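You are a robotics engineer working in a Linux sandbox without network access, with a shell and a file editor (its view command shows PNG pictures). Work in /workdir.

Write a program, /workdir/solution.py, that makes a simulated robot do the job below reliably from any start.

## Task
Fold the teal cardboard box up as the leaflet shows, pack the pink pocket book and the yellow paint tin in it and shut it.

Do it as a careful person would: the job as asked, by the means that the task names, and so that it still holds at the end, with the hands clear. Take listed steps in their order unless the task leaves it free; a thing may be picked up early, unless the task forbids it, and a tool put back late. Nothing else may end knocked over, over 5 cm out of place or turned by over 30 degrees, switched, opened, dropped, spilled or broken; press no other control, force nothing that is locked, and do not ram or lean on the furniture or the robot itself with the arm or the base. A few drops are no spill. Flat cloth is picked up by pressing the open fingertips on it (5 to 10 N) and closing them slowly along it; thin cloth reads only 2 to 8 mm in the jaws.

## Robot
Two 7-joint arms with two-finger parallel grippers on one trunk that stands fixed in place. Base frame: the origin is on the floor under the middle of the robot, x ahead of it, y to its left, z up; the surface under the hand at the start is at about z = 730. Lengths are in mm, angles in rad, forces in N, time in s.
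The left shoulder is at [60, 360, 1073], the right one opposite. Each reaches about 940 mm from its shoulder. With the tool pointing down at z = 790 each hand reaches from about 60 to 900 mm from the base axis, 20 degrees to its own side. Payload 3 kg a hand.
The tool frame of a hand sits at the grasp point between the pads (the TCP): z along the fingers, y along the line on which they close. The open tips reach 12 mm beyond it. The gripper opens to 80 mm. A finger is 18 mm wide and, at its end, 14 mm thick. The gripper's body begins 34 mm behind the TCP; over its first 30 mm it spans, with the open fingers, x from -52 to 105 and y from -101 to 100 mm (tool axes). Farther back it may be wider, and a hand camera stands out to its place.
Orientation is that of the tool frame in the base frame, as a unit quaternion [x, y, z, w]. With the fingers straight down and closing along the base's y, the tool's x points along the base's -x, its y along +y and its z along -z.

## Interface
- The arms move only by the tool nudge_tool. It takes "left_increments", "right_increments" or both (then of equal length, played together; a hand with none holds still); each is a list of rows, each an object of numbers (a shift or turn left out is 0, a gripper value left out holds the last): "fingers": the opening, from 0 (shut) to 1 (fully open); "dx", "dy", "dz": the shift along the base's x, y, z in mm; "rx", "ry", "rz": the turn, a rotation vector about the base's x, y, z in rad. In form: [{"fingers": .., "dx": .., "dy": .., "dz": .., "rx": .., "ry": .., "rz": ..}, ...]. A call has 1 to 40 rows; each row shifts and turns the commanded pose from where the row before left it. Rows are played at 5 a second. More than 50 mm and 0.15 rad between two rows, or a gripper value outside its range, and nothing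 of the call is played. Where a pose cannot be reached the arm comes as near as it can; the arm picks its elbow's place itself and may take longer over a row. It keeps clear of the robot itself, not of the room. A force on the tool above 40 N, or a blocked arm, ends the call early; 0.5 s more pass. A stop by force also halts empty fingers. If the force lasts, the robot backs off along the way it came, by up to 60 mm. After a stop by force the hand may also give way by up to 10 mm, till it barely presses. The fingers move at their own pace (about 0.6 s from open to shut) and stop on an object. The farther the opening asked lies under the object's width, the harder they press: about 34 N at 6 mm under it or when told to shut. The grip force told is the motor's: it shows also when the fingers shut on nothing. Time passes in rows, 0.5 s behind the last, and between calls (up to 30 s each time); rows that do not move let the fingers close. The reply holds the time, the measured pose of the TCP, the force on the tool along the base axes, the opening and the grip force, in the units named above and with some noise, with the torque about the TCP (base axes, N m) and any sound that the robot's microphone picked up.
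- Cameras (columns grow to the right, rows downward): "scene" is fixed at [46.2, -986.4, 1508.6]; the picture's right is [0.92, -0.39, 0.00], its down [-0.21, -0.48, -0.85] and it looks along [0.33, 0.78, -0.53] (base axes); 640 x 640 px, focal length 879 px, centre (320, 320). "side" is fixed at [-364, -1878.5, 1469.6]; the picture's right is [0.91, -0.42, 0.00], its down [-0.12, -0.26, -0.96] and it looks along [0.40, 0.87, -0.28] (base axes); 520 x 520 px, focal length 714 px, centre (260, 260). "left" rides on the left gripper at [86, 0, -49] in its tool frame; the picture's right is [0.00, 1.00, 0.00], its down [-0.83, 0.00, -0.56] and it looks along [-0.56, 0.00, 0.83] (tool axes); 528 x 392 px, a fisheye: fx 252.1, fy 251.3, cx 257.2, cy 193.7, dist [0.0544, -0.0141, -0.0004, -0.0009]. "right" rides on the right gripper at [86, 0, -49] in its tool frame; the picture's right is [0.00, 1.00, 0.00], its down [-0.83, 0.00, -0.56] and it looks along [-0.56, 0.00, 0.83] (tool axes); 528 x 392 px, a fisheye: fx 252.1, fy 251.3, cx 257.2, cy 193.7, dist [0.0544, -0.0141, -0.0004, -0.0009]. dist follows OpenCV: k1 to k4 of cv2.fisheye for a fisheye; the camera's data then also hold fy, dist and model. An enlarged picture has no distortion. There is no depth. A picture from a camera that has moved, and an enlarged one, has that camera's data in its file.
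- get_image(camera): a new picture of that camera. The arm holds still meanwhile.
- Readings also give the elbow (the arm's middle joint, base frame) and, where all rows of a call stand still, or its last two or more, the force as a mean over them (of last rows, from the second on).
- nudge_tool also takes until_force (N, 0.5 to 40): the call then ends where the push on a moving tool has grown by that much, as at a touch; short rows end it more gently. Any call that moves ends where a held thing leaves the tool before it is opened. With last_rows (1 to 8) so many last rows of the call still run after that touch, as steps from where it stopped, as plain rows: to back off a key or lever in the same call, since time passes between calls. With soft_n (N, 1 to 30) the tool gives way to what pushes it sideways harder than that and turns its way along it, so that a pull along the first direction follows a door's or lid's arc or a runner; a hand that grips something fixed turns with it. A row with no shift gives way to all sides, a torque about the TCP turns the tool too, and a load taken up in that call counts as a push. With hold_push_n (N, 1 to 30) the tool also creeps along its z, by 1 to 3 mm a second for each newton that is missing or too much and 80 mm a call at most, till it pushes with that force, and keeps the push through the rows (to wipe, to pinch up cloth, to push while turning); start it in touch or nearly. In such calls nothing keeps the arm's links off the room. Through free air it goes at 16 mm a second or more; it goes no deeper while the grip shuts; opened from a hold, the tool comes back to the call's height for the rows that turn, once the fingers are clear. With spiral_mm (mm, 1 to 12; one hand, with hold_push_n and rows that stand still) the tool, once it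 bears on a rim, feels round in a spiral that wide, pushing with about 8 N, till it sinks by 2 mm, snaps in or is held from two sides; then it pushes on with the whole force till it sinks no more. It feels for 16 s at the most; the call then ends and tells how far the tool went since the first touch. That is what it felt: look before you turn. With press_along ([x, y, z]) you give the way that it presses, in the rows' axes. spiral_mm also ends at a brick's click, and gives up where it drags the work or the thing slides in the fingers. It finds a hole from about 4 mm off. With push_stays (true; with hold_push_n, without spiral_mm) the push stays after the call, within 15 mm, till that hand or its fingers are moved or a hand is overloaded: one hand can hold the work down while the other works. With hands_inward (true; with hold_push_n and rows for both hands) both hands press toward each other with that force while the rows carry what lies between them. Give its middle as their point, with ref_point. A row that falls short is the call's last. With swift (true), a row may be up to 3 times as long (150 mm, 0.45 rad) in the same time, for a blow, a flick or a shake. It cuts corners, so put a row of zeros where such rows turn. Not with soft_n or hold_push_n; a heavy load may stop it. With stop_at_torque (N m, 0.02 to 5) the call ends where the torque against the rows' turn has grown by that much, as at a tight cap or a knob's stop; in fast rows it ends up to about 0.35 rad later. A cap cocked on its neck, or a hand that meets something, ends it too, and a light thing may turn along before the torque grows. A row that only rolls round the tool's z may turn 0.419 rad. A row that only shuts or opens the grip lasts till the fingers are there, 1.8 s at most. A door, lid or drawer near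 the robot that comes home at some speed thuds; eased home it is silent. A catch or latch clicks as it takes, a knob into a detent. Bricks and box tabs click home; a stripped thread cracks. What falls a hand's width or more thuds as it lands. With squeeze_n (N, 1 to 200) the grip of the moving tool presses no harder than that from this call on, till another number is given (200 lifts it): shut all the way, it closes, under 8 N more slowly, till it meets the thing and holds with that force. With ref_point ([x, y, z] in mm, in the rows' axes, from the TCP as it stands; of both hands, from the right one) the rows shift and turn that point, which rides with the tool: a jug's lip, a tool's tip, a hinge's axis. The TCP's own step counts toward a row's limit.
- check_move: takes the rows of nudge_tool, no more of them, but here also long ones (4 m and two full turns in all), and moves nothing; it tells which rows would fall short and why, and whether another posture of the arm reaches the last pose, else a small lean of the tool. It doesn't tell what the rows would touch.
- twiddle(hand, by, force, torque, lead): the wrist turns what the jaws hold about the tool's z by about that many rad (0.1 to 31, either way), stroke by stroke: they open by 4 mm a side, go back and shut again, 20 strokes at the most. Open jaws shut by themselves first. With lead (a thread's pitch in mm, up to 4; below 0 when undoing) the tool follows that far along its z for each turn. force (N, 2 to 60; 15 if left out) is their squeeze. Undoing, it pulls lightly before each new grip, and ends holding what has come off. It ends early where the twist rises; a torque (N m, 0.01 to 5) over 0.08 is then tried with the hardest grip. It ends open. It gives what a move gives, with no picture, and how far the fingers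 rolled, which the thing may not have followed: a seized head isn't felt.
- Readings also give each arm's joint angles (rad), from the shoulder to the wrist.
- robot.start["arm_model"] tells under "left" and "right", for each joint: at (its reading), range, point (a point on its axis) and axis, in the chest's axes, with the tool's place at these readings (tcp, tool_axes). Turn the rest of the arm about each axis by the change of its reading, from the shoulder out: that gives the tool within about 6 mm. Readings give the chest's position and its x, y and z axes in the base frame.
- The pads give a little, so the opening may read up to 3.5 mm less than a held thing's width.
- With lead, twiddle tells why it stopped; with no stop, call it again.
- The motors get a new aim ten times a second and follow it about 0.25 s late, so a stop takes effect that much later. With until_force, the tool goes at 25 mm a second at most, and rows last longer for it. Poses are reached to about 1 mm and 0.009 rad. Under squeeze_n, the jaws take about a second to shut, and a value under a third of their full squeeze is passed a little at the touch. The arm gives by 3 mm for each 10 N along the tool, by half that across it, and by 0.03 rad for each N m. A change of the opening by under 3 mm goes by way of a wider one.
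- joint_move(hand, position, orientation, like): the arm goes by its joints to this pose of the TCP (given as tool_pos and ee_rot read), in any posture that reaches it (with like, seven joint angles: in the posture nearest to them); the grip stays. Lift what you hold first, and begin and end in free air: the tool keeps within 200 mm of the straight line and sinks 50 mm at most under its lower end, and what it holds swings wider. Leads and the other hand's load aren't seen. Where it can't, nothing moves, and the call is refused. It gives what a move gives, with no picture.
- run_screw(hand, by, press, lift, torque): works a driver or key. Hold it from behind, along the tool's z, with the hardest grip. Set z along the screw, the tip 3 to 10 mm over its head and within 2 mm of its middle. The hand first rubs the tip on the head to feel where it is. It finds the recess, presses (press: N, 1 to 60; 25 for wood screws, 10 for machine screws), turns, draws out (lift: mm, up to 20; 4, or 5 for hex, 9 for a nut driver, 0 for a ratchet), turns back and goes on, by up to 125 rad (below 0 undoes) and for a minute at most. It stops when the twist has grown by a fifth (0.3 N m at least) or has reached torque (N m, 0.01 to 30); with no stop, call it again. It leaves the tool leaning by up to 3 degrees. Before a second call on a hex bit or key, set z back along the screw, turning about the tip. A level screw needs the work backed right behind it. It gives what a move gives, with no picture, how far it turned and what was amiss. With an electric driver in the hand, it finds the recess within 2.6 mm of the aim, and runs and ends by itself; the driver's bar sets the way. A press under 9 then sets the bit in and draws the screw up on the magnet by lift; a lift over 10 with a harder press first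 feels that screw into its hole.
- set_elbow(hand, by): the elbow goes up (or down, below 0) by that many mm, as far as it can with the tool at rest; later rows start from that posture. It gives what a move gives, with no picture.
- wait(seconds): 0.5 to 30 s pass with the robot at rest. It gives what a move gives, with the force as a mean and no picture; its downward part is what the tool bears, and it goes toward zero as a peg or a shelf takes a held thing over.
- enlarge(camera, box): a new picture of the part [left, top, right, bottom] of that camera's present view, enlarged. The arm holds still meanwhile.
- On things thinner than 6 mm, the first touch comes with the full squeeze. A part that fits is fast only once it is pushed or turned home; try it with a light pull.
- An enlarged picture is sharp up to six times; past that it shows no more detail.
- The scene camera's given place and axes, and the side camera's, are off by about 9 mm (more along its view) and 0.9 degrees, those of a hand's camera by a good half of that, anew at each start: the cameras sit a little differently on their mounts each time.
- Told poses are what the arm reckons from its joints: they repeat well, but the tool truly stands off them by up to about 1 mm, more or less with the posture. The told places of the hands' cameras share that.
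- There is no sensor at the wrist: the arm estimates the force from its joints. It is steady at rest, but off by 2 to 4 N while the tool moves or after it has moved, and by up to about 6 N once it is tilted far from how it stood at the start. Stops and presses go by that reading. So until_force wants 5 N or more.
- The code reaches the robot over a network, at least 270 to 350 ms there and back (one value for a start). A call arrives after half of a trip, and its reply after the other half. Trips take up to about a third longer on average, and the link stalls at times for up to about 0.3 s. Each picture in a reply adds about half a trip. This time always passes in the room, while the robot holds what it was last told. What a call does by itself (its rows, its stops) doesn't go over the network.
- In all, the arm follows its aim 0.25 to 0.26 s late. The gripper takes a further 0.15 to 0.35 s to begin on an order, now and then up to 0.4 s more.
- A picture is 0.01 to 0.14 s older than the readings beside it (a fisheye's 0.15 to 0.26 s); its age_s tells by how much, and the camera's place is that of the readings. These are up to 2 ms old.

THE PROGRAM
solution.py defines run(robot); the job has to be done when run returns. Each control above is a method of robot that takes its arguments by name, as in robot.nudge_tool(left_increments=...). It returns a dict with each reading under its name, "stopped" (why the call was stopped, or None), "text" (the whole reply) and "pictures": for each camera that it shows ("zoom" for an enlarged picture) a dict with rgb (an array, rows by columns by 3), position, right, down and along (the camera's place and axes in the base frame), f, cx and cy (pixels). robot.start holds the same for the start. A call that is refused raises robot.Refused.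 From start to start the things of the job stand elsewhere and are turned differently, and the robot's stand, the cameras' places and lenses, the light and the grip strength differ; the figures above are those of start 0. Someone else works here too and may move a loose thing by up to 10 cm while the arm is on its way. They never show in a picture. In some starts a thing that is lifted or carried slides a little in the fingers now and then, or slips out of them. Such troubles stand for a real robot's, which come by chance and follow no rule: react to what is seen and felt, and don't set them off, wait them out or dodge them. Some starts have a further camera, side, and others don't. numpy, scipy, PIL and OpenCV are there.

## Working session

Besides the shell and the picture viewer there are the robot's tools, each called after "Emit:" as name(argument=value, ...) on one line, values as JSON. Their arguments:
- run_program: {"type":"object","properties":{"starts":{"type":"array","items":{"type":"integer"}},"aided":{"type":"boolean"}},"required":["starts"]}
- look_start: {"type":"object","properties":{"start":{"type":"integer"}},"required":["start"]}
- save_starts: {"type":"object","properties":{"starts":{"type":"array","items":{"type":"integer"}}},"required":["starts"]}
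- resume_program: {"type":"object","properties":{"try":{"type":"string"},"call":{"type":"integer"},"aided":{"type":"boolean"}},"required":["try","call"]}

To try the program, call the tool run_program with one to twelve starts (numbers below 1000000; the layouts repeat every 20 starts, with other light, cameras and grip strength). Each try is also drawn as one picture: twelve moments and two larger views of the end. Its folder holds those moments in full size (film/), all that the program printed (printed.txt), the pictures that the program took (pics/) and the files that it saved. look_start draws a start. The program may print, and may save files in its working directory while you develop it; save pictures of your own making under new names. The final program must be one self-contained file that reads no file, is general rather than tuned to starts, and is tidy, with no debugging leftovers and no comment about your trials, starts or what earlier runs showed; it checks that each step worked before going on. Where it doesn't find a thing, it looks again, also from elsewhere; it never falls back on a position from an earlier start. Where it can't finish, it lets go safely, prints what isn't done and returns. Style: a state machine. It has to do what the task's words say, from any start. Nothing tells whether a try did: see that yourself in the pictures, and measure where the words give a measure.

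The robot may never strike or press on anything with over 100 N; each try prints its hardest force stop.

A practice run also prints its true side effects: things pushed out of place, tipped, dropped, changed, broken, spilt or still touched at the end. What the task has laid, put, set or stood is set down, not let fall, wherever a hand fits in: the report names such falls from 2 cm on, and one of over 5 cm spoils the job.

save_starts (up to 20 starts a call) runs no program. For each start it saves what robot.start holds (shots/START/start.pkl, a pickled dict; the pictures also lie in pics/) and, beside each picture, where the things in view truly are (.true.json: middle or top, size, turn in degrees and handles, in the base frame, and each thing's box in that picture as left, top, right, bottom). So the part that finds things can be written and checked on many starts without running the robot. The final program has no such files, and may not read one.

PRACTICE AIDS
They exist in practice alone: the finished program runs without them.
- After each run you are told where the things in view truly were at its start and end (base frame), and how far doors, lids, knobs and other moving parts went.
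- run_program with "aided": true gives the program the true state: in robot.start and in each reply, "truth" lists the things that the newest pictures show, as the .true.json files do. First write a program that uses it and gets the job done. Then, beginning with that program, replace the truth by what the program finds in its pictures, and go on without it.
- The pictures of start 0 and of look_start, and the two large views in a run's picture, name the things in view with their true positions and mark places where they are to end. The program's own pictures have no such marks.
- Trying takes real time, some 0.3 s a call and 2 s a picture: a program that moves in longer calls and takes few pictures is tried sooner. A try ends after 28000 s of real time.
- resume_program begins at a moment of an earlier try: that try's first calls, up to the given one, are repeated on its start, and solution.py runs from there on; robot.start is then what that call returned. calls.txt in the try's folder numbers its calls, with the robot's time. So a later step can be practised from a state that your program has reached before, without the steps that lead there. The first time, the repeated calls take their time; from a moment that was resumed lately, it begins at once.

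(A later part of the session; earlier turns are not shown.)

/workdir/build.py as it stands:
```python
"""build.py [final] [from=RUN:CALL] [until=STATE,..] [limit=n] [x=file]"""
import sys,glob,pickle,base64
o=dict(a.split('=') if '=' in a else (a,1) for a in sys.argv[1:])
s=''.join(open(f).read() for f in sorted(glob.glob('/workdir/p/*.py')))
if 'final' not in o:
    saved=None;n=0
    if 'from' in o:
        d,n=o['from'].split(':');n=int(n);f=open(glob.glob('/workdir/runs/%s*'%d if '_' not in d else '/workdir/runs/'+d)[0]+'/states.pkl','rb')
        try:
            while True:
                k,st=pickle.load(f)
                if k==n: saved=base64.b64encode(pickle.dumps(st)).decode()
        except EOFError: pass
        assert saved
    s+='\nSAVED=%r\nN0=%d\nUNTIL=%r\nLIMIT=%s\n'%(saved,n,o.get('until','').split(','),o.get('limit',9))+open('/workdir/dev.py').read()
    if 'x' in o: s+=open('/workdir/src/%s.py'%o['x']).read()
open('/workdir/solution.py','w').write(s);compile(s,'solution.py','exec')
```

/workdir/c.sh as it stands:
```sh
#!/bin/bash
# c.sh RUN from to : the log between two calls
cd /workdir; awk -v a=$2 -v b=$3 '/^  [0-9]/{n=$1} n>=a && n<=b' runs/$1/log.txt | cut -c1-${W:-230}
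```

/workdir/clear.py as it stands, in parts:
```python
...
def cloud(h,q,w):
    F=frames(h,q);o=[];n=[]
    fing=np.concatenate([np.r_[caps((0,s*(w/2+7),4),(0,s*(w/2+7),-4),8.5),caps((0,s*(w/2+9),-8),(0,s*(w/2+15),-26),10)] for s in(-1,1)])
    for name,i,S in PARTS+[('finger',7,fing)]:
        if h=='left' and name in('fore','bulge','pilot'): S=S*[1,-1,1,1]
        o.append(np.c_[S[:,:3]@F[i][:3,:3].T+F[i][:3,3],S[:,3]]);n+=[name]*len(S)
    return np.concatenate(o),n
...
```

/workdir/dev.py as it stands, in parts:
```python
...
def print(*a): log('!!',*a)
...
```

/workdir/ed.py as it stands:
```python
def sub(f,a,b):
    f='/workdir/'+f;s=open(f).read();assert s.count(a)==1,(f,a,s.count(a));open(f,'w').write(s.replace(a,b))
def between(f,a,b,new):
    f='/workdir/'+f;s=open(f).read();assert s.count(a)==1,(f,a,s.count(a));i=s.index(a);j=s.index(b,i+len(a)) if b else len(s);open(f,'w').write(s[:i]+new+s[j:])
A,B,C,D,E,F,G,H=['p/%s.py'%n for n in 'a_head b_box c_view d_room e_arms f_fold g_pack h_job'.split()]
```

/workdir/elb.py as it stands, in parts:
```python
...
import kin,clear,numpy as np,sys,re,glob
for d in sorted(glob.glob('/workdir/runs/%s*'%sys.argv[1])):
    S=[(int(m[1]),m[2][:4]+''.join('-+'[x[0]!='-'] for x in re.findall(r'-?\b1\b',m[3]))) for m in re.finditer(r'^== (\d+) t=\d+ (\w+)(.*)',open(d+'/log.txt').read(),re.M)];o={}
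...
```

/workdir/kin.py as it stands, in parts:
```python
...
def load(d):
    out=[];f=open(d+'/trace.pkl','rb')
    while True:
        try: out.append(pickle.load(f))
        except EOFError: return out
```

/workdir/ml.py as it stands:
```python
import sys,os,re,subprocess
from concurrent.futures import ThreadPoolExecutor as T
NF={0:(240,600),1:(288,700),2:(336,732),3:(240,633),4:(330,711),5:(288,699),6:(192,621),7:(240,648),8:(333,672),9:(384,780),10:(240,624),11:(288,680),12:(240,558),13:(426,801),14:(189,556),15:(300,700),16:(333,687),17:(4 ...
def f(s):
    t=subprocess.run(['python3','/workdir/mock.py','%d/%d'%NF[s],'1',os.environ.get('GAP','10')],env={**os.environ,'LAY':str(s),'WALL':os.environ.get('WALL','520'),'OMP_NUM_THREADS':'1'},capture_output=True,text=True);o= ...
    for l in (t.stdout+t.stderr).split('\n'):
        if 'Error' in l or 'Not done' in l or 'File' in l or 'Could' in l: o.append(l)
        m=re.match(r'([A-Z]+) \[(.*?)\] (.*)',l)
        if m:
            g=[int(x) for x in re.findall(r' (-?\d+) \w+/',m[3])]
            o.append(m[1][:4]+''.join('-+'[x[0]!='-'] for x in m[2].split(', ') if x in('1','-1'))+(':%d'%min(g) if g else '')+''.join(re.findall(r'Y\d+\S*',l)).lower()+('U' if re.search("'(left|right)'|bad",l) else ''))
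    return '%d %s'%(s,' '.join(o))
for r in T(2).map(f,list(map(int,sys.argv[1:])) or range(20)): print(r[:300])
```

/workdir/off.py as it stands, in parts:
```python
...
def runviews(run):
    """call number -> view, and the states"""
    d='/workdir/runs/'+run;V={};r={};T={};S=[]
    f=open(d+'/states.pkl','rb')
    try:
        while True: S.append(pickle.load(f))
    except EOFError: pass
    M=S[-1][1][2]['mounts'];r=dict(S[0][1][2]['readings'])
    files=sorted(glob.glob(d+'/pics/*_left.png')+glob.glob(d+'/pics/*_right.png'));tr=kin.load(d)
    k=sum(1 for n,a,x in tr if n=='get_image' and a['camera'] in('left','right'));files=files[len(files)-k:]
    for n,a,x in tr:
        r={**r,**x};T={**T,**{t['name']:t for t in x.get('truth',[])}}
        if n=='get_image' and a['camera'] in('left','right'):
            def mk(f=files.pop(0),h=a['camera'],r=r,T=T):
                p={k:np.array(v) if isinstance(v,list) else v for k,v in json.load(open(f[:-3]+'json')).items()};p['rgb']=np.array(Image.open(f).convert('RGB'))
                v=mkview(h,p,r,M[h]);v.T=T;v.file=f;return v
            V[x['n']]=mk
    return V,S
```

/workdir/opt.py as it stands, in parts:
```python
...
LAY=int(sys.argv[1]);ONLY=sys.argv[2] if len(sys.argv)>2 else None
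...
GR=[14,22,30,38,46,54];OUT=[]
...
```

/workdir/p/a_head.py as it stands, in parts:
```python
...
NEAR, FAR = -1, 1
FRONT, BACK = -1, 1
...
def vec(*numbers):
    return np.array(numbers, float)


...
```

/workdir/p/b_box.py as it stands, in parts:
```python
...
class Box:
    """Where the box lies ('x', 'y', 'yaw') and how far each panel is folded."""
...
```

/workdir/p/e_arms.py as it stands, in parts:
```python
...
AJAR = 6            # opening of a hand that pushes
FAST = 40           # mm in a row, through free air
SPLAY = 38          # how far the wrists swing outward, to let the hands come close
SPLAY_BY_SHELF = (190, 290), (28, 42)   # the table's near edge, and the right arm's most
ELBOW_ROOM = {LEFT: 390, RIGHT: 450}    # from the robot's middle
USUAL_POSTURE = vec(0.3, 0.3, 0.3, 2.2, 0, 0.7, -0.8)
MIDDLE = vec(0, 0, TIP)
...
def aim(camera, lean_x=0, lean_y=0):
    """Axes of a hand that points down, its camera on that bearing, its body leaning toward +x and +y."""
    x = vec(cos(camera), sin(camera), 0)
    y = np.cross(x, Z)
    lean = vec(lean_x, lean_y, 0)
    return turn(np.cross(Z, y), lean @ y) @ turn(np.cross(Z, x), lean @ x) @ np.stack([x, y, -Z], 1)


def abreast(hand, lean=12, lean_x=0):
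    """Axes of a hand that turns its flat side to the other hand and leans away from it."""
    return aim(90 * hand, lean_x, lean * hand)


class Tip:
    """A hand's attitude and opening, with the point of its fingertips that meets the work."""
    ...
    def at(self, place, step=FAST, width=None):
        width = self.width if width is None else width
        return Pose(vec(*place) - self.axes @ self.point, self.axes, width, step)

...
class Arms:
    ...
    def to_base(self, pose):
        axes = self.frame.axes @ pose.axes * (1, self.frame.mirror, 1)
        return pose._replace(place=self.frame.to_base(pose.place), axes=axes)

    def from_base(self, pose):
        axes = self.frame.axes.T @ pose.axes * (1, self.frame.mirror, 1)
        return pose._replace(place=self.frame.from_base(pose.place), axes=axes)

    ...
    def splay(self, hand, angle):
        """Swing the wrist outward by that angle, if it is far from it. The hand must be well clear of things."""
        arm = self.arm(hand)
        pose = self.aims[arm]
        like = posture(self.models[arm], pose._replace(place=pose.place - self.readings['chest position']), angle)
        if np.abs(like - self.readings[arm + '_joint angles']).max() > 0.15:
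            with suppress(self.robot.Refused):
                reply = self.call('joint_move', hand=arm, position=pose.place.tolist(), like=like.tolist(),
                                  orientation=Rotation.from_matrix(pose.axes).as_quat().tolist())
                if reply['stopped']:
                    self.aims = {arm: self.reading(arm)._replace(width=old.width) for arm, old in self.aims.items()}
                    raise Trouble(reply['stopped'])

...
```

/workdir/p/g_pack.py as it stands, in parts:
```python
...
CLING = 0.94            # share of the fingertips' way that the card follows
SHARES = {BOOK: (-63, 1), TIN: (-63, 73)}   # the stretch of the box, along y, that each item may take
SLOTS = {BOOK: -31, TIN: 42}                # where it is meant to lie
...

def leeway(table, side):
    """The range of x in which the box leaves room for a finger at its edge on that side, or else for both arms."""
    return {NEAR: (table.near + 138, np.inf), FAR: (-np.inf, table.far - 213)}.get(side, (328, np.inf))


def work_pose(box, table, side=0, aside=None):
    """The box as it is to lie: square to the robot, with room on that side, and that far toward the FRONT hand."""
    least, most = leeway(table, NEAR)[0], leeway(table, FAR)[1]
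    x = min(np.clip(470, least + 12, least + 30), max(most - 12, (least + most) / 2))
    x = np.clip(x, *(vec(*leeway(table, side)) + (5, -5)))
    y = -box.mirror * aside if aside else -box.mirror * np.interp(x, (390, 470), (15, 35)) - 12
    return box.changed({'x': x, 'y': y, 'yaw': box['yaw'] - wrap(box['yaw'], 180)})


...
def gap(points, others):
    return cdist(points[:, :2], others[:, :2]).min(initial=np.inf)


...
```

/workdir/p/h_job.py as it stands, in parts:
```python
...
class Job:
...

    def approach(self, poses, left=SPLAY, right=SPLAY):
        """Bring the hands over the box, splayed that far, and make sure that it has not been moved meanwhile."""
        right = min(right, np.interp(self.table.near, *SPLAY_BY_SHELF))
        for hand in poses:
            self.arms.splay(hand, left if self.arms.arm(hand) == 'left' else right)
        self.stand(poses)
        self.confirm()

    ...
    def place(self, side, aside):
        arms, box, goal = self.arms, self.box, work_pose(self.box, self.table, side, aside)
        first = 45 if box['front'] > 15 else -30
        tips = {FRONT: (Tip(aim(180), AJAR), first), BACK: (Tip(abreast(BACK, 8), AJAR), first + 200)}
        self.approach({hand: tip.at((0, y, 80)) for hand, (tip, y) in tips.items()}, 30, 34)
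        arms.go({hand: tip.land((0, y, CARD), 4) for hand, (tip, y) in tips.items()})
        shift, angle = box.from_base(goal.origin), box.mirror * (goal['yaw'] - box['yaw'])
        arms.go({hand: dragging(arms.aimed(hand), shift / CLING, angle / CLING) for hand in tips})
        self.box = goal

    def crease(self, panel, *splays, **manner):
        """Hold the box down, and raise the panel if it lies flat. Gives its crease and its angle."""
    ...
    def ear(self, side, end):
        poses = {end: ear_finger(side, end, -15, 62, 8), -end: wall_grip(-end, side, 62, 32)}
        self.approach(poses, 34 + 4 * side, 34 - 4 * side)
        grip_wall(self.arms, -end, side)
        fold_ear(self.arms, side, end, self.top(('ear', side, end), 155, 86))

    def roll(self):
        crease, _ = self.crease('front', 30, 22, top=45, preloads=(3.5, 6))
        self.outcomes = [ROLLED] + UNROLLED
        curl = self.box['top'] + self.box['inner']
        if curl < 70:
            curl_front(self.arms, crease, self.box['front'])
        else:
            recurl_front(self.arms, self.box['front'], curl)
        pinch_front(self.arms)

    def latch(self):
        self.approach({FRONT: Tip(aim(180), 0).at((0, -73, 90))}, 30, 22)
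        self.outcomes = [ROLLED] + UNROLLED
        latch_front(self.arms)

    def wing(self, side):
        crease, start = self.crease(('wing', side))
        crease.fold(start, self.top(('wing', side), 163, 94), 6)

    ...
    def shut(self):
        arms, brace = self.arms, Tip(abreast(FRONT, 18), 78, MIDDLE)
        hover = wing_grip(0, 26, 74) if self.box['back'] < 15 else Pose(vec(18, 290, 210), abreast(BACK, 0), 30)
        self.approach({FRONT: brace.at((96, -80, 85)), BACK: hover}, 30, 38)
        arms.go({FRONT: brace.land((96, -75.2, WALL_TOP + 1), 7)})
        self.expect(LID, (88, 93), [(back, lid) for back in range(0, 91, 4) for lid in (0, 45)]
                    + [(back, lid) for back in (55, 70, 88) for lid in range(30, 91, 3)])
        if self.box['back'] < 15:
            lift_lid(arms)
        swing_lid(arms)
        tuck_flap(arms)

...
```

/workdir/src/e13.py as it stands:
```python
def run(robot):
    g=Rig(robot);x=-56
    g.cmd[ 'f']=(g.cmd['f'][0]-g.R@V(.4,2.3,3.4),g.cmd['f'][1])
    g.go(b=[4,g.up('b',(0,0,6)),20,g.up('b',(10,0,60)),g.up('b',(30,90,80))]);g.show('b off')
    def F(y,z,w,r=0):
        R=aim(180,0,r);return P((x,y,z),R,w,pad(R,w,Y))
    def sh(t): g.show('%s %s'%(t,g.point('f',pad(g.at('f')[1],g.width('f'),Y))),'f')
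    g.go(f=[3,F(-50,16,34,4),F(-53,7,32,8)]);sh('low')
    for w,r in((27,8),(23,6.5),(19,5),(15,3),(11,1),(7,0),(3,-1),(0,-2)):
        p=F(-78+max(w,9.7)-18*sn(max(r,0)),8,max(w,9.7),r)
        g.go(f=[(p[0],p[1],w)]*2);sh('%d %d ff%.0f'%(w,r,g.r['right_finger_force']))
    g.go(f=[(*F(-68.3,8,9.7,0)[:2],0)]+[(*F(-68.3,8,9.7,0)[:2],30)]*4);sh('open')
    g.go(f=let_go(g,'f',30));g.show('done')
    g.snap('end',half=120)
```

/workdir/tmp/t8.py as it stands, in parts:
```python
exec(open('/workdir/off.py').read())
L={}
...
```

```bash
cd /workdir && cat opts.py | cut -c1-300; grep -n "def ik" -A16 kin.py | cut -c1-200
```

```text
import pickle,numpy as np,sys
for tag,S in(('lid left',(14,12,6,16,13)),('lid right',(0,3,2,19))):
    D={}
    for s in S:
        for n,*v in pickle.load(open('/workdir/tmp/opt_%d.pkl'%s,'rb')): D.setdefault(n,[]).append(v)
    print('##',tag);GR=[14,22,30,38,46,54]
    for n,V in D.items():
        g,lr,lm,rr,rm=[np.min([v[i] for v in V],0) for i in range(5)]
        sc=np.minimum(g,np.minimum(np.minimum(lr,200*lm+5)[:,None],np.minimum(rr,200*rm+5)[None]))
        o=np.dstack(np.unravel_index(np.argsort(-sc.ravel(),kind='stable'),sc.shape))[0][:6]
        i,j=o[0];print('%-6s'%n,*['%d/%d:%.0f'%(GR[i],GR[j],sc[i,j]) for i,j in o],' best: gap %.0f wall %.0f shelf %.0f lim %.2f %.2f'%(g[i,j],lr[i],rr[j],lm[i],rm[j]))
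16:def ik(h,q,p,R,it=30,W=np.ones(7)):
17-    q=np.array(q,float);s=1 if h=='right' else -1;sg=np.array([s,1,s,-1,s,-1,s])
18-    for _ in range(it):
19-        F=frames(h,q);T=F[-1]
20-        e=np.r_[(p-T[:3,3])/1000,Rot.from_matrix(R@T[:3,:3].T).as_rotvec()]
21-        if np.abs(e).max()<1e-4:break
22-        J=np.array([np.r_[np.cross(f[:3,2],T[:3,3]-f[:3,3])/1000,f[:3,2]] for f in F[:7]]).T*sg*W
23-        q=np.clip(q+W*(J.T@np.linalg.solve(J@J.T+1e-5*np.eye(6),e)),LO,HI)
24-    return q,np.abs(e).max()
25-def load(d):
26-    out=[];f=open(d+'/trace.pkl','rb')
27-    while True:
28-        try: out.append(pickle.load(f))
29-        except EOFError: return out
```

```bash
cd /workdir && cat opt.py | cut -c1-330
```

```text
"""for one layout: per step, margins against the splays of the two arms -> tmp/opt_N.pkl"""
import sys,os
LAY=int(sys.argv[1]);ONLY=sys.argv[2] if len(sys.argv)>2 else None
exec(open('/workdir/ml.py').read().split('def f')[0].split('\n')[2])
os.environ['LAY']=str(LAY);os.environ['NOPACK']='1';sys.argv=['','%d/%d'%NF[LAY],'1','-999']
src=open('/workdir/mock.py').read();exec(src[:src.index('def wrapped')])
from scipy.spatial.distance import cdist as cd
PATH=[];STEPS=[]
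def nudge(**k):
    s=r;n=max(len(k.get(h+'_increments',[])) for h in('left','right'))
    for i in range(n):
        for h in('left','right'):
            if h+'_increments' not in k: continue
            w=k[h+'_increments'][i];s.s[h+'_tool_pos']=np.array(s.s[h+'_tool_pos'])+[w[a] for a in('dx','dy','dz')]
            s.s[h+'_ee_rot']=(Rot.from_rotvec([w[a] for a in('rx','ry','rz')])*Rot.from_quat(s.s[h+'_ee_rot'])).as_quat();s.s[h+'_width']=80*w['fingers'] or s.shut
        if not PATH or i==n-1 or max(np.linalg.norm(np.subtract(s.s[h+'_tool_pos'],PATH[-1][h+'_tool_pos']))+150*np.linalg.norm(np.subtract(s.s[h+'_ee_rot'],PATH[-1][h+'_ee_rot'])) for h in('left','right'))>22: PATH.append(dict(s.s))
    return dict(s.s)
r.nudge_tool=nudge;Arms.splay=lambda *a:None
def wrapped(state):
    f=getattr(job,state.name.lower())
    def g(*a):
        global PATH
        if state.name not in('INSPECT','SURVEY'): PATH=[dict(r.s)];STEPS.append((state.name+(''.join('-+'[x>0] for x in a[:1]) if state.name=='EAR' else ''),PATH))
        if state.name=='LATCH': job.arms.clicks=2
        return f(*a)
    setattr(job,state.name.lower(),g)
for state in State:
    if state is not State.DONE: wrapped(state)
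import io,contextlib
with contextlib.redirect_stdout(io.StringIO()): job.run()
def pose(s,h): return np.array(s[h+'_tool_pos']),Rot.from_quat(s[h+'_ee_rot']).as_matrix()
K=np.array([n in('fore','bulge','l6','wrist','pilot') for n in clear.cloud('left',np.zeros(7),0)[1]])
GR=[14,22,30,38,46,54];OUT=[]
def track(h,t,P):
    p,R=pose(P[0],h);q=posture(st['arm_model'][h],Pose(p-1073*Z,R),t);C=[];e=0;m=9
    for s in P:
        q,e2=kin.ik(h,q,*pose(s,h),it=10)
        if e2>1e-3: q,e2=kin.ik(h,q,*pose(s,h),W=1.*(np.minimum(q-kin.LO,kin.HI-q)>1e-3),it=15)
        e=max(e,e2);m=min(m,np.minimum(q-kin.LO,kin.HI-q).min());C.append(clear.cloud(h,q,s[h+'_width'])[0])
    c=np.concatenate(C)
    room=535-(c[:,1]+c[:,3]).max() if h=='left' else (c[:,1]-c[:,3])[c[:,0]+c[:,3]*.5>near+200].min(initial=0)+345
    return C,room,-1 if e>2e-3 else m
def gp(a,b): return min((cd(a[K,:3],b[:,:3])-a[K,3:]-b[:,3]).min(),(cd(a[~K,:3],b[K,:3])-a[~K,3:]-b[K,3]).min())
for name,P in STEPS:
    if ONLY and name not in ONLY.split(','): continue
    L=[track('left',g,P) for g in GR];Rr=[track('right',g,P) for g in GR]
    OUT.append((name,np.array([[min(map(gp,l[0],x[0])) for x in Rr] for l in L]),*[np.array([x[i] for x in S]) for S in(L,Rr) for i in(1,2)]))
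pickle.dump(OUT,open('/workdir/tmp/opt_%d.pkl'%LAY,'wb'))
```

```bash
cd /workdir && python3 - <<'EOF'
from ed import *
sub('opt.py',"(c[:,1]-c[:,3])[c[:,0]+c[:,3]*.5>near+200].min(initial=0)+345","(np.hypot(np.maximum(0,near+205-c[:,0]),np.maximum(0,c[:,1]+340))-c[:,3]+14*np.tile(FORE,len(C))).min()+7")
sub('opt.py',"GR=[14,22,30,38,46,54];","FORE=np.array(clear.cloud('left',np.zeros(7),0)[1])=='fore';GR=[22,26,30,34,38,42,46,50];")
sub('opt.py',"for x in a[:1]) if state.name=='EAR'","for x in a[:1]) if state.name in('EAR','WING')")
sub('opt.py',"'/workdir/tmp/opt_%d.pkl'%LAY","'/workdir/tmp/opt_%d.pkl'%(LAY+100*bool(os.environ.get('FLIP')))")
sub('opts.py',"GR=[14,22,30,38,46,54]","GR=[22,26,30,34,38,42,46,50]")
sub('opts.py',"(('lid left',(14,12,6,16,13)),('lid right',(0,3,2,19)))","[(a,eval(a+',')) for a in sys.argv[1:]]")
EOF
nproc; export OMP_NUM_THREADS=1; (python3 opt.py 14; python3 opt.py 12; FLIP=1 python3 opt.py 6) & (python3 opt.py 6; python3 opt.py 3; python3 opt.py 7); wait; python3 opts.py 14,6 12,7,3 106
```

```text
2
## 14,6
PLACE  34/22:20 34/26:20 34/30:20 34/34:20 34/38:20 34/42:20  best: gap 24 wall 35 shelf 89 lim 0.07 0.22
SIDE   30/34:19 34/34:19 38/34:19 42/34:19 46/34:19 50/34:19  best: gap 23 wall 94 shelf 54 lim 0.49 0.07
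EAR+   30/30:39 34/30:39 38/30:39 42/30:37 26/30:32 46/30:28  best: gap 55 wall 94 shelf 39 lim 0.38 0.28
EAR-   26/42:5 30/42:5 34/42:5 38/42:5 42/42:5 38/26:-5  best: gap 22 wall 104 shelf 27 lim 0.09 0.00
ROLL   30/26:5 30/22:5 30/30:5 34/26:5 34/22:5 34/30:5  best: gap 5 wall 97 shelf 10 lim 0.44 0.00
LATCH  22/34:55 26/34:55 30/34:55 34/34:55 38/34:55 22/30:54  best: gap 117 wall 114 shelf 56 lim 0.57 0.25
WING-  38/30:17 38/34:17 22/34:14 22/38:14 38/38:14 22/42:7  best: gap 27 wall 66 shelf 44 lim 0.06 0.48
WING+  34/30:31 34/26:31 38/30:31 38/26:31 42/26:29 42/30:29  best: gap 31 wall 80 shelf 41 lim 0.15 0.57
FLAP   26/50:15 30/50:15 26/46:15 30/46:15 30/22:15 26/26:15  best: gap 15 wall 92 shelf 18 lim 0.23 0.41
SHUT   50/30:-76 50/34:-76 50/38:-76 50/42:-76 50/46:-76 50/50:-76  best: gap -60 wall -76 shelf 40 lim 0.00 0.12
## 12,7,3
PLACE  34/26:22 34/30:22 34/34:22 38/26:19 38/30:19 38/34:19  best: gap 27 wall 35 shelf 24 lim 0.09 0.23
SIDE   30/34:21 34/34:21 38/34:21 42/34:21 42/30:20 38/30:20  best: gap 23 wall 92 shelf 37 lim 0.23 0.08
EAR+   34/30:52 30/30:51 38/30:36 34/26:27 38/26:27 42/26:25  best: gap 55 wall 62 shelf 52 lim 0.41 0.29
EAR-   26/38:9 42/38:9 38/38:9 34/38:9 30/38:9 42/26:-3  best: gap 9 wall 104 shelf 79 lim 0.10 0.02
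ROLL   30/22:4 30/30:4 30/26:4 30/34:4 34/22:4 34/30:4  best: gap 4 wall 57 shelf 47 lim 0.10 0.00
LATCH  22/42:58 26/42:58 30/42:58 34/42:58 22/38:58 26/38:58  best: gap 118 wall 112 shelf 61 lim 0.46 0.27
WING-  26/46:31 34/30:30 34/34:30 34/46:30 26/42:29 34/42:29  best: gap 38 wall 97 shelf 33 lim 0.19 0.13
WING+  30/34:31 34/30:31 34/34:31 38/30:31 38/34:31 38/26:30  best: gap 31 wall 95 shelf 39 lim 0.21 0.33
FLAP   30/50:15 30/46:15 30/30:15 30/42:15 30/34:15 30/38:15  best: gap 15 wall 62 shelf 29 lim 0.24 0.42
SHUT   34/34:5 34/38:5 30/38:5 34/30:5 30/42:4 34/42:4  best: gap 20 wall 9 shelf 5 lim 0.02 0.13
## 106
PLACE  30/26:29 30/30:29 30/34:29 30/38:29 34/22:28 34/26:28  best: gap 39 wall 59 shelf 89 lim 0.12 0.28
SIDE   38/30:23 34/30:23 42/30:23 46/30:23 50/30:23 30/30:23  best: gap 23 wall 54 shelf 66 lim 0.55 0.12
EAR+   30/30:39 34/30:39 38/30:39 42/30:37 26/30:32 46/30:28  best: gap 55 wall 95 shelf 39 lim 0.44 0.35
EAR-   26/34:7 38/34:7 34/34:7 42/34:7 30/34:7 22/46:5  best: gap 7 wall 105 shelf 58 lim 0.12 0.05
ROLL   30/34:5 30/26:5 30/22:5 30/30:5 34/34:5 50/34:5  best: gap 5 wall 97 shelf 10 lim 0.49 0.00
LATCH  22/30:66 26/30:66 30/30:66 34/30:66 38/30:66 22/22:66  best: gap 117 wall 114 shelf 84 lim 0.57 0.31
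WING-  34/34:26 38/26:17 38/30:17 38/34:17 22/34:14 22/38:14  best: gap 45 wall 84 shelf 26 lim 0.13 0.54
WING+  34/30:31 34/26:31 38/30:31 38/26:31 42/30:31 42/26:31  best: gap 31 wall 80 shelf 41 lim 0.21 0.57
FLAP   34/50:15 26/50:15 30/50:15 34/46:15 26/46:15 30/46:15  best: gap 15 wall 17 shelf 20 lim 0.30 0.46
SHUT   34/34:9 34/30:8 34/22:6 34/26:2 30/38:-0 34/38:-0  best: gap 19 wall 84 shelf 15 lim 0.02 0.13
```

```bash
cd /workdir && W=170 ./c.sh 077_start4 31 66 | grep -v -E 'fit|JM|seen|w80' ; W=170 ./c.sh 077_start6 16 30 | grep -v -E 'fit|JM|seen|w80'
```

```text
  33 f[0 -29 15] e[-0. 0.5 4. ] F[-4 0 7] w6 b[0 163 17] e[-0.1 -0.8 4.7] F[0 2 9] w6 |
  34 f[-56 -20 15] e[1.4 -0.5 4. ] F[2 -3 6] w6 b[27 154 17] e[-1.5 0.5 4.7] F[-6 1 13] w6 | x=534 y=-25 ya=27
  35 f[-89 -12 15] e[2.6 -1.7 4. ] F[2 -2 7] w6 b[38 134 17] e[-0.6 1.5 4.5] F[-3 6 12] w6 | x=527 y=-42 ya=17
== 35 t=82 INSPECT 
  36 f[481 -79 80] e[0.2 -0.2 -0.3] F[1 0 -1] w6 b[489 114 79] e[-0.5 -0. -0.7] F[-1 0 -1] w6 | x=526 z=1
== 39 t=87 PLACE [-1, None]
  42 f[0 -30 92] e[-0. -0.1 -0.7] F[-1 0 0] w5 b[0 164 93] e[-0.2 0.3 0.2] F[-1 0 -1] w5 |
  45 f[0 -30 15] e[0.2 0.1 3.8] F[-3 -2 8] w5 b[0 163 17] e[0.2 -0. 4.6] F[-2 1 10] w5 | z=0
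  46 f[-49 -23 15] e[2.9 -1.4 3.9] F[5 -2 6] w5 b[6 163 17] e[-0.4 -0.1 4.7] F[-4 2 11] w5 | x=513 y=-46 ya=10
== 46 t=106 INSPECT 
  47 f[482 -78 80] e[-0.5 -0.3 0. ] F[0 -1 -1] w5 b[487 117 80] e[0.3 1. -0.4] F[0 -1 -1] w5 | z=1
  48 f[490 -151 170] e[0.3 -0.9 -0.5] F[-1 0 -1] w79 b[490 150 170] e[-0.2 0.3 0. ] F[0 0 0] w79 |
== 50 t=112 PLACE [-1, None]
  51 f[0 -30 91] e[-0.5 0.1 -0.9] F[0 -1 0] w5 b[0 164 94] e[-0.2 0.4 0.5] F[-2 0 -1] w6 |
  54 f[0 -30 15] e[-0.3 -0.2 3.8] F[-2 -2 10] w5 b[0 164 17] e[0.1 0.4 4.6] F[-3 1 10] w6 | z=0
  55 f[-31 -27 15] e[2.4 -1.1 3.9] F[5 -2 7] w6 b[0 164 17] e[-0.1 -0.5 4.6] F[-3 2 9] w6 | x=502 y=-48 ya=6
== 55 t=126 INSPECT 
  56 f[483 -78 79] e[-1.1 -0.4 -1. ] F[-1 0 -1] w5 b[485 116 80] e[-1. -0.2 0.3] F[-1 -1 -1] w6 | z=1
== 59 t=131 PLACE [-1, None]
  61 f[0 -31 91] e[0.1 -0.5 -1.3] F[-1 0 -2] w5 b[0 164 93] e[0.4 0.1 0.1] F[-1 -1 -1] w6 |
  64 f[0 -30 15] e[0.5 -0.3 3.8] F[-4 -4 11] w5 b[0 163 17] e[0.2 -0. 4.7] F[-5 0 9] w6 | z=0
  65 f[-18 -28 15] e[3. -0.1 3.8] F[6 -1 8] w5 b[0 164 17] e[0.3 -0.5 4.7] F[-2 0 9] w6 | x=495 ya=3
== 65 t=145 INSPECT 
  66 f[485 -78 79] e[-0.2 -0.5 -1.3] F[-1 0 0] w5 b[486 116 80] e[0.5 -0.1 0.2] F[-1 -1 -1] w6 | z=1
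  18 f[0 -30 16] e[-0.4 0.4 4.8] F[-5 -3 13] w5 b[0 163 16] e[0.1 -0.3 4.1] F[-2 3 11] w6 |
  19 f[-77 -37 16] e[4. 1.6 4.5] F[5 -2 12] w5 b[-62 155 16] e[1. 1. 4.2] F[4 4 8] w6 | x=375 y=-23 ya=3
== 19 t=38 INSPECT 
  20 f[354 -58 80] e[1.5 0.2 -0.5] F[1 1 -1] w5 b[351 136 80] e[-2. 0.7 0. ] F[1 2 -1] w6 | x=374 z=1
== 23 t=43 PLACE [-1, None]
  24 f[1 -29 91] e[1.3 0.6 -1. ] F[1 -1 1] w5 b[-2 164 94] e[-1.6 0.7 0.4] F[1 1 -1] w5 |
  27 f[2 -29 16] e[1.8 0.8 4.6] F[-3 -3 15] w5 b[-1 164 16] e[-1. 0.7 4.1] F[-2 1 10] w5 | z=0
  28 f[-15 -31 16] e[4.9 1.6 4.5] F[5 -3 12] w5 b[-8 162 16] e[0.7 1.1 4.1] F[3 4 8] w5 | x=364 y=-26 ya=2
== 28 t=56 INSPECT 
  29 f[357 -57 80] e[0.9 0.6 -0.5] F[-1 0 0] w5 b[355 137 81] e[-1.5 0.4 0.6] F[0 0 -2] w5 | x=363
== 32 t=61 SIDE [-1]
```

```bash
cd /workdir && cat > tmp/t10.py <<'EOF'
exec(open('/workdir/off.py').read())
for d in sorted(glob.glob('/workdir/runs/%s*'%sys.argv[1])):
    V,S=runviews(d.split('/')[-1]);tr={r['n']:(n,k,r) for n,k,r in kin.load(d)};o=[];r0=None
    ff=max(max(r.get('left_finger_force',0),r.get('right_finger_force',0)) for n,k,r in tr.values())
    for i,(a,s) in enumerate(S[:-2]):
        if s[0][2][0][1]!='PLACE': continue
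        b0=Box(s[1]['box'][1]);b1=Box(S[i+2][1][1]['box'][1]);e=S[i+1][0]
        g=[n for n in range(a+1,e+1) if tr[n][0]=='get_image']
        if not g or g[-1]+1>=e: continue
        q=[]
        for h in (('right','left') if b0.mirror>0 else ('left','right')):
            p0=vec(*tr[g[-1]+1][2][h+'_tool_pos']);p1=vec(*tr[e][2][h+'_tool_pos']);m=b1.to_base(b0.from_base(p0))-p0;dd=p1-p0
            q.append('%.2f'%(m@dd/(dd@dd)) if np.linalg.norm(dd)>20 else '-')
        dd=b1.origin-b0.origin
        if q!=['-','-']: o.append('/'.join(q).replace('0.','.')+'xy'[int(abs(dd[1])>abs(dd[0]))])
    print(d[-11:].strip('/'),'F%.0f'%ff,*o)
EOF
python3 tmp/t10.py '07[0137]'
```

```text
070_start0 F34 .84/.70x .86/.86y .97/1.00y
070_start16 F24 -/.89x .90/.90y .97/.99y
071_start13 F32 .96/.95x .41/-x .52/-x .89/.89y .96/.98y
071_start14 F0
071_start19 F34 .78/.76x -/.76x .92/.93y .97/.99y
071_start2 F32 .43/.81x .33/-x .40/-x -/.95x .90/.91y
073_start12 F41 .63/.53y .83/.74x .99/1.01y .88/.88y .95/1.01x .95/.97y
073_start14 F44 .71/.88x .73/.88x -/.88x
073_start15 F34 .80/.80y .96/.98y
073_start18 F28 .57/.81y .47/-x
073_start3 F46 .84/.76x -/.75x .89/.90y .97/.99y
073_start7 F37 .89/.89y .99/1.02y
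077_start1 F32 -/.75x .92/.92y .99/1.01y
077_start14 F44 .71/.86x
077_start4 F45 .46/.84y .36/-x .40/-x .92/.96y .96/.98y
077_start6 F22 .75/.83x .84/.85y .99/.99y
```

```bash
cd /workdir && cat > tmp/e5.py <<'EOF'
from ed import *
sub(H,"""        right = min(right, np.interp(self.table.near, *SPLAY_BY_SHELF))
""","")
sub(E,"SPLAY_BY_SHELF = (190, 290), (28, 42)   # the table's near edge, and the right arm's most\n","")
sub(E,"SPLAY = 38              # how far the wrists swing outward, to let the hands come close\n","")
sub(H,"left=SPLAY, right=SPLAY","left=38, right=34")
sub(H,"self.crease(('wing', side))","self.crease(('wing', side), 37, 31)")
sub(H,"BACK: hover}, 30, 38)","BACK: hover}, 32, 35)")
between(G,'def leeway','    y = -box.mirror * aside','''def leeway(table, side):
    """The range of x in which the box leaves room for a finger at its edge on that side, or else for both arms."""
    ranges = {NEAR: (table.near + 138, np.inf), FAR: (-np.inf, table.far - 213)}
    return ranges.get(side, (min(348, table.far - 207), table.far - 180))


def work_pose(box, table, side=0, aside=None):
    """The box as it is to lie: square to the robot, with room on that side, and that far toward the FRONT hand."""
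    x = min(np.clip(470, table.near + 150, table.near + 172), np.clip(365, table.far - 225, table.far - 195))
    x = np.clip(x, *(vec(*leeway(table, side)) + (5, -5)))
''')
sub(H,"""        first = 45 if box['front'] > 15 else -30
        tips = {FRONT: (Tip(aim(180), AJAR), first), BACK: (Tip(abreast(BACK, 8), AJAR), first + 200)}
""","""        first, second = (45, 245) if box['front'] > 15 else (-106, 170)
        tips = {FRONT: (Tip(aim(180), AJAR), first), BACK: (Tip(abreast(BACK, 8), AJAR), second)}
""")
sub(H,"""        shift, angle = box.from_base(goal.origin), box.mirror * (goal['yaw'] - box['yaw'])
""","""        shift, angle = box.from_base(goal.origin), box.mirror * (goal['yaw'] - box['yaw'])
        shift += np.clip(shift, -SLACK, SLACK) * X
""")
sub(G,"SHARES =","SLACK = 3               # how far the arms give before it begins to\nSHARES =")
EOF
PYTHONPATH=. python3 tmp/e5.py; sed -i 's/15:(300,700)/15:(336,700)/' ml.py; python3 ml.py | tr '\n' ';'; export OMP_NUM_THREADS=1; (python3 opt.py 14 EAR-,SHUT; python3 opt.py 12 EAR-,SHUT) & (python3 opt.py 6 EAR-,SHUT;  python3 opt.py 7 EAR-,SHUT); wait; python3 - <<'EOF'
import pickle,numpy as np
np.set_printoptions(precision=2,suppress=True,linewidth=200)
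for s in(14,12,7):
    for n,g,lr,lm,rr,rm in pickle.load(open('/workdir/tmp/opt_%d.pkl'%s,'rb')): print(s,n,'gap(l30,34,38;r30..46)',*g[2:5,2:7].round().astype(int).tolist(),'wall',lr[2:5].round(),'shelf',rr[2:7].round())
EOF
```

```text
0 ;1 ;2 ;3 SIDE-y0[6,fore,c3] ISIDy0[6,fore,c1] SIDE+y0[5,fore,c1] SHUTy0[-1,cam,c5];4 ;5 ;6 ROLLy0[3,l6,c7] IROLy0[4,fore,c2] WING-y0[7,elbow,c2] WING+y0[-17,elbow,c3] SHUTy0[-10,fore,c2];7 ;8 ;9 ;10 CARRy521;11 ;12 EAR--:1 PLAC-:8;13 SLIDy520;14 EAR--:-5 PLAC-:6 IPLAU WING+y0[-12,elbow,c3] SHUTy0[5,fore,c2];15 ;16 ;17 ;18 SLIDy521;19 ;14 EAR- gap(l30,34,38;r30..46) [23, 55, 55, 55, 55] [54, 55, 55, 55, 55] [55, 55, 55, 55, 55] wall [97. 84. 66.] shelf [86. 54. 37. 32. 28.]
14 EAR- gap(l30,34,38;r30..46) [-1, 3, -5, 22, 22] [-1, 3, -5, 22, 22] [-1, 3, -5, 22, 22] wall [86. 59. 43.] shelf [19. 26. 46. 47. 19.]
14 SHUT gap(l30,34,38;r30..46) [6, 16, 41, 44, 44] [6, 16, 41, 44, 44] [6, 16, 41, 44, 44] wall [-155. -151. -158.] shelf [40. 26. 12.  4. -3.]
12 EAR- gap(l30,34,38;r30..46) [29, 55, 55, 55, 55] [55, 55, 55, 55, 55] [55, 55, 55, 55, 55] wall [97. 84. 66.] shelf [89. 89. 79. 74. 69.]
12 EAR- gap(l30,34,38;r30..46) [-7, -17, 9, 55, 55] [-7, -17, 9, 55, 55] [-7, -17, 9, 55, 55] wall [86. 60. 44.] shelf [ 68.  89.  89. -42. -42.]
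12 SHUT gap(l30,34,38;r30..46) [-40, -12, 19, 37, 44] [8, 20, 44, 44, 44] [-57, -28, 1, 19, 32] wall [43. 83.  5.] shelf [40. 40. 37. 29. 22.]
7 EAR- gap(l30,34,38;r30..46) [55, 55, 55, 55, 55] [55, 55, 55, 55, 55] [55, 55, 55, 55, 55] wall [97. 82. 66.] shelf [89. 89. 84. 76. 71.]
7 EAR- gap(l30,34,38;r30..46) [47, 55, 55, 55, 55] [47, 55, 55, 55, 55] [47, 55, 55, 55, 55] wall [92. 72. 52.] shelf [89. 89. 89. 87. 75.]
7 SHUT gap(l30,34,38;r30..46) [1, 25, 44, 44, 44] [5, 25, 44, 44, 44] [5, 25, 44, 44, 44] wall [72. 74. 66.] shelf [40. 29. 13.  4. -1.]Traceback (most recent call last):
  File "/workdir/tmp/e5.py", line 5, in <module>
    sub(E,"SPLAY = 38              # how far the wrists swing outward, to let the hands come close\n","")
    ~~~^^^^^^^^^^^^^^^^^^^^^^^^^^^^^^^^^^^^^^^^^^^^^^^^^^^^^^^^^^^^^^^^^^^^^^^^^^^^^^^^^^^^^^^^^^^^^^^^^^
  File "/workdir/ed.py", line 2, in sub
    f='/workdir/'+f;s=open(f).read();assert s.count(a)==1,(f,a,s.count(a));open(f,'w').write(s.replace(a,b))
                                            ^^^^^^^^^^^^^
AssertionError: ('/workdir/p/e_arms.py', 'SPLAY = 38              # how far the wrists swing outward, to let the hands come close\n', 0)
```

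```bash
cd /workdir && grep -n "SPLAY" p/*.py; sed -n 4,14p p/e_arms.py
```

```text
p/e_arms.py:9:SPLAY = 38          # how far the wrists swing outward, to let the hands come close
p/h_job.py:204:    def approach(self, poses, left=SPLAY, right=SPLAY):

TIP = 12.2          # from the TCP to the end of a finger
FINGER = 13.5       # thickness of a fingertip
AJAR = 6            # opening of a hand that pushes
FAST = 40           # mm in a row, through free air
SPLAY = 38          # how far the wrists swing outward, to let the hands come close
ELBOW_ROOM = {LEFT: 390, RIGHT: 450}    # from the robot's middle
USUAL_POSTURE = vec(0.3, 0.3, 0.3, 2.2, 0, 0.7, -0.8)
MIDDLE = vec(0, 0, TIP)
NOSE = vec(-9, 0, TIP)
ROOM = Box({'x': 0, 'y': 0, 'yaw': 0})
```

```bash
cd /workdir && sed -i '2,5d' tmp/e5.py && cat >> tmp/e5.py <<'EOF'
sub(E,"SPLAY = 38          # how far the wrists swing outward, to let the hands come close\n","")
sub(F,"""    return Tip(abreast(end, 8), AJAR, MIDDLE).at(vec(83 * side, 73 * end, height) + 40 * along + gap * across, step)""",
"""    tip = Tip(abreast(end, 12, 6) if side == NEAR else abreast(end, 8), AJAR, MIDDLE)
    return tip.at(vec(83 * side, 73 * end, height) + 40 * along + gap * across, step)""")
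EOF
head -3 tmp/e5.py; PYTHONPATH=. python3 tmp/e5.py && { python3 ml.py | tr '\n' ';'; export OMP_NUM_THREADS=1; (python3 opt.py 14 EAR-,SHUT; python3 opt.py 12 EAR-,SHUT) & (python3 opt.py 6 EAR-,SHUT;  python3 opt.py 3 EAR-,SHUT); wait; cat > tmp/o.py <<'EOF'
import pickle,numpy as np,sys
np.set_printoptions(precision=2,suppress=True,linewidth=200)
for s in sys.argv[1:]:
    for n,g,lr,lm,rr,rm in pickle.load(open('/workdir/tmp/opt_%s.pkl'%s,'rb')): print(s,n,'gap(l30,34,38;r30..46)',*g[2:5,2:7].round().astype(int).tolist(),'wall',lr[2:5].round(),'shelf',rr[2:7].round(),'lim',lm[3].round(2),rm[4].round(2))
EOF
echo; python3 tmp/o.py 14 12 3; }
```

```text
from ed import *
sub(H,"left=SPLAY, right=SPLAY","left=38, right=34")
sub(H,"self.crease(('wing', side))","self.crease(('wing', side), 37, 31)")
0 ;1 ;2 ;3 SHUTy0[-1,cam,c5];4 ;5 ;6 ROLLy0[-1,l6,c7] SHUTy0[1,fore,c2];7 ;8 ;9 ;10 CARRy521;11 ;12 ;13 SLIDy520;14 ROLLy0[-1,l6,c7] IROLy0[3,fore,c2] SHUTy0[0,fore,c2];15 ;16 ;17 ;18 SLIDy521;19 ;
14 EAR- gap(l30,34,38;r30..46) [28, 30, 30, 30, 30] [48, 60, 60, 60, 60] [64, 64, 64, 64, 64] wall [97. 84. 66.] shelf [85. 56. 36. 24. 17.] lim 0.11 0.13
14 EAR- gap(l30,34,38;r30..46) [7, 9, 23, 43, 64] [7, 9, 23, 43, 64] [7, 9, 23, 43, 64] wall [88. 63. 46.] shelf [87. 36. 61. 47. 16.] lim 0.27 0.07
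14 SHUT gap(l30,34,38;r30..46) [-41, -12, 18, 37, 44] [8, 19, 44, 44, 44] [8, 19, 44, 44, 44] wall [42. 84. 66.] shelf [ 39.  12.  -4. -13. -21.] lim 0.02 0.14
12 EAR- gap(l30,34,38;r30..46) [30, 31, 31, 31, 31] [49, 61, 61, 61, 61] [64, 64, 64, 64, 64] wall [97. 84. 66.] shelf [89. 89. 78. 68. 63.] lim 0.11 0.13
12 EAR- gap(l30,34,38;r30..46) [8, 10, 25, 45, 64] [8, 10, 25, 45, 64] [8, 10, 25, 45, 64] wall [88. 63. 46.] shelf [89. 89. 89. 87. 65.] lim 0.27 0.07
12 SHUT gap(l30,34,38;r30..46) [-37, -9, 21, 40, 44] [8, 20, 44, 44, 44] [-1, 20, 44, 44, 44] wall [46. 79. 66.] shelf [40. 40. 36. 28. 22.] lim 0.03 0.15
3 EAR- gap(l30,34,38;r30..46) [35, 64, 64, 64, 64] [35, 64, 64, 64, 64] [35, 64, 64, 64, 64] wall [92. 67. 45.] shelf [89. 89. 89. 87. 75.] lim 0.27 0.13
3 EAR- gap(l30,34,38;r30..46) [27, 27, 27, 27, 27] [55, 55, 55, 55, 55] [64, 64, 64, 64, 64] wall [97. 84. 66.] shelf [89. 89. 87. 79. 74.] lim 0.12 0.33
3 SHUT gap(l30,34,38;r30..46) [0, 5, 5, 5, 5] [26, 26, 26, 26, 26] [44, 44, 44, 44, 44] wall [ 51.   9. -20.] shelf [5. 5. 5. 5. 5.] lim 0.26 0.14
```

```bash
cd /workdir && python3 - <<'EOF'
from ed import *
sub(H,"34 + 4 * side, 34 - 4 * side","35 + 3 * side, 35 - 5 * side")
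sub(H,"hover}, 32, 35)","hover}, 33, 35)")
sub(H,"self.crease('front', 30, 22,","self.crease('front', 30, 25,")
sub(H,"at((0, -73, 90))}, 30, 22)","at((0, -73, 90))}, 30, 25)")
sub(G,"table.near + 172), np.clip(365,","table.near + 168), np.clip(362,")
sub(E,".max() > 0.15:",".max() > 0.1:")
EOF
python3 ml.py 3 6 14 12 0 | tr '\n' ';'; python3 build.py limit=3
```

```text
3 SHUTy0[-1,cam,c5];6 ROLLy0[3,l6,c7] IROLy0[4,fore,c2] SHUTy0[4,fore,c2];14 EAR--:10 ROLLy0[3,l6,c7] IROLy0[-4,fore,c2] SHUTy0[2,fore,c2];12 ;0 ;
```

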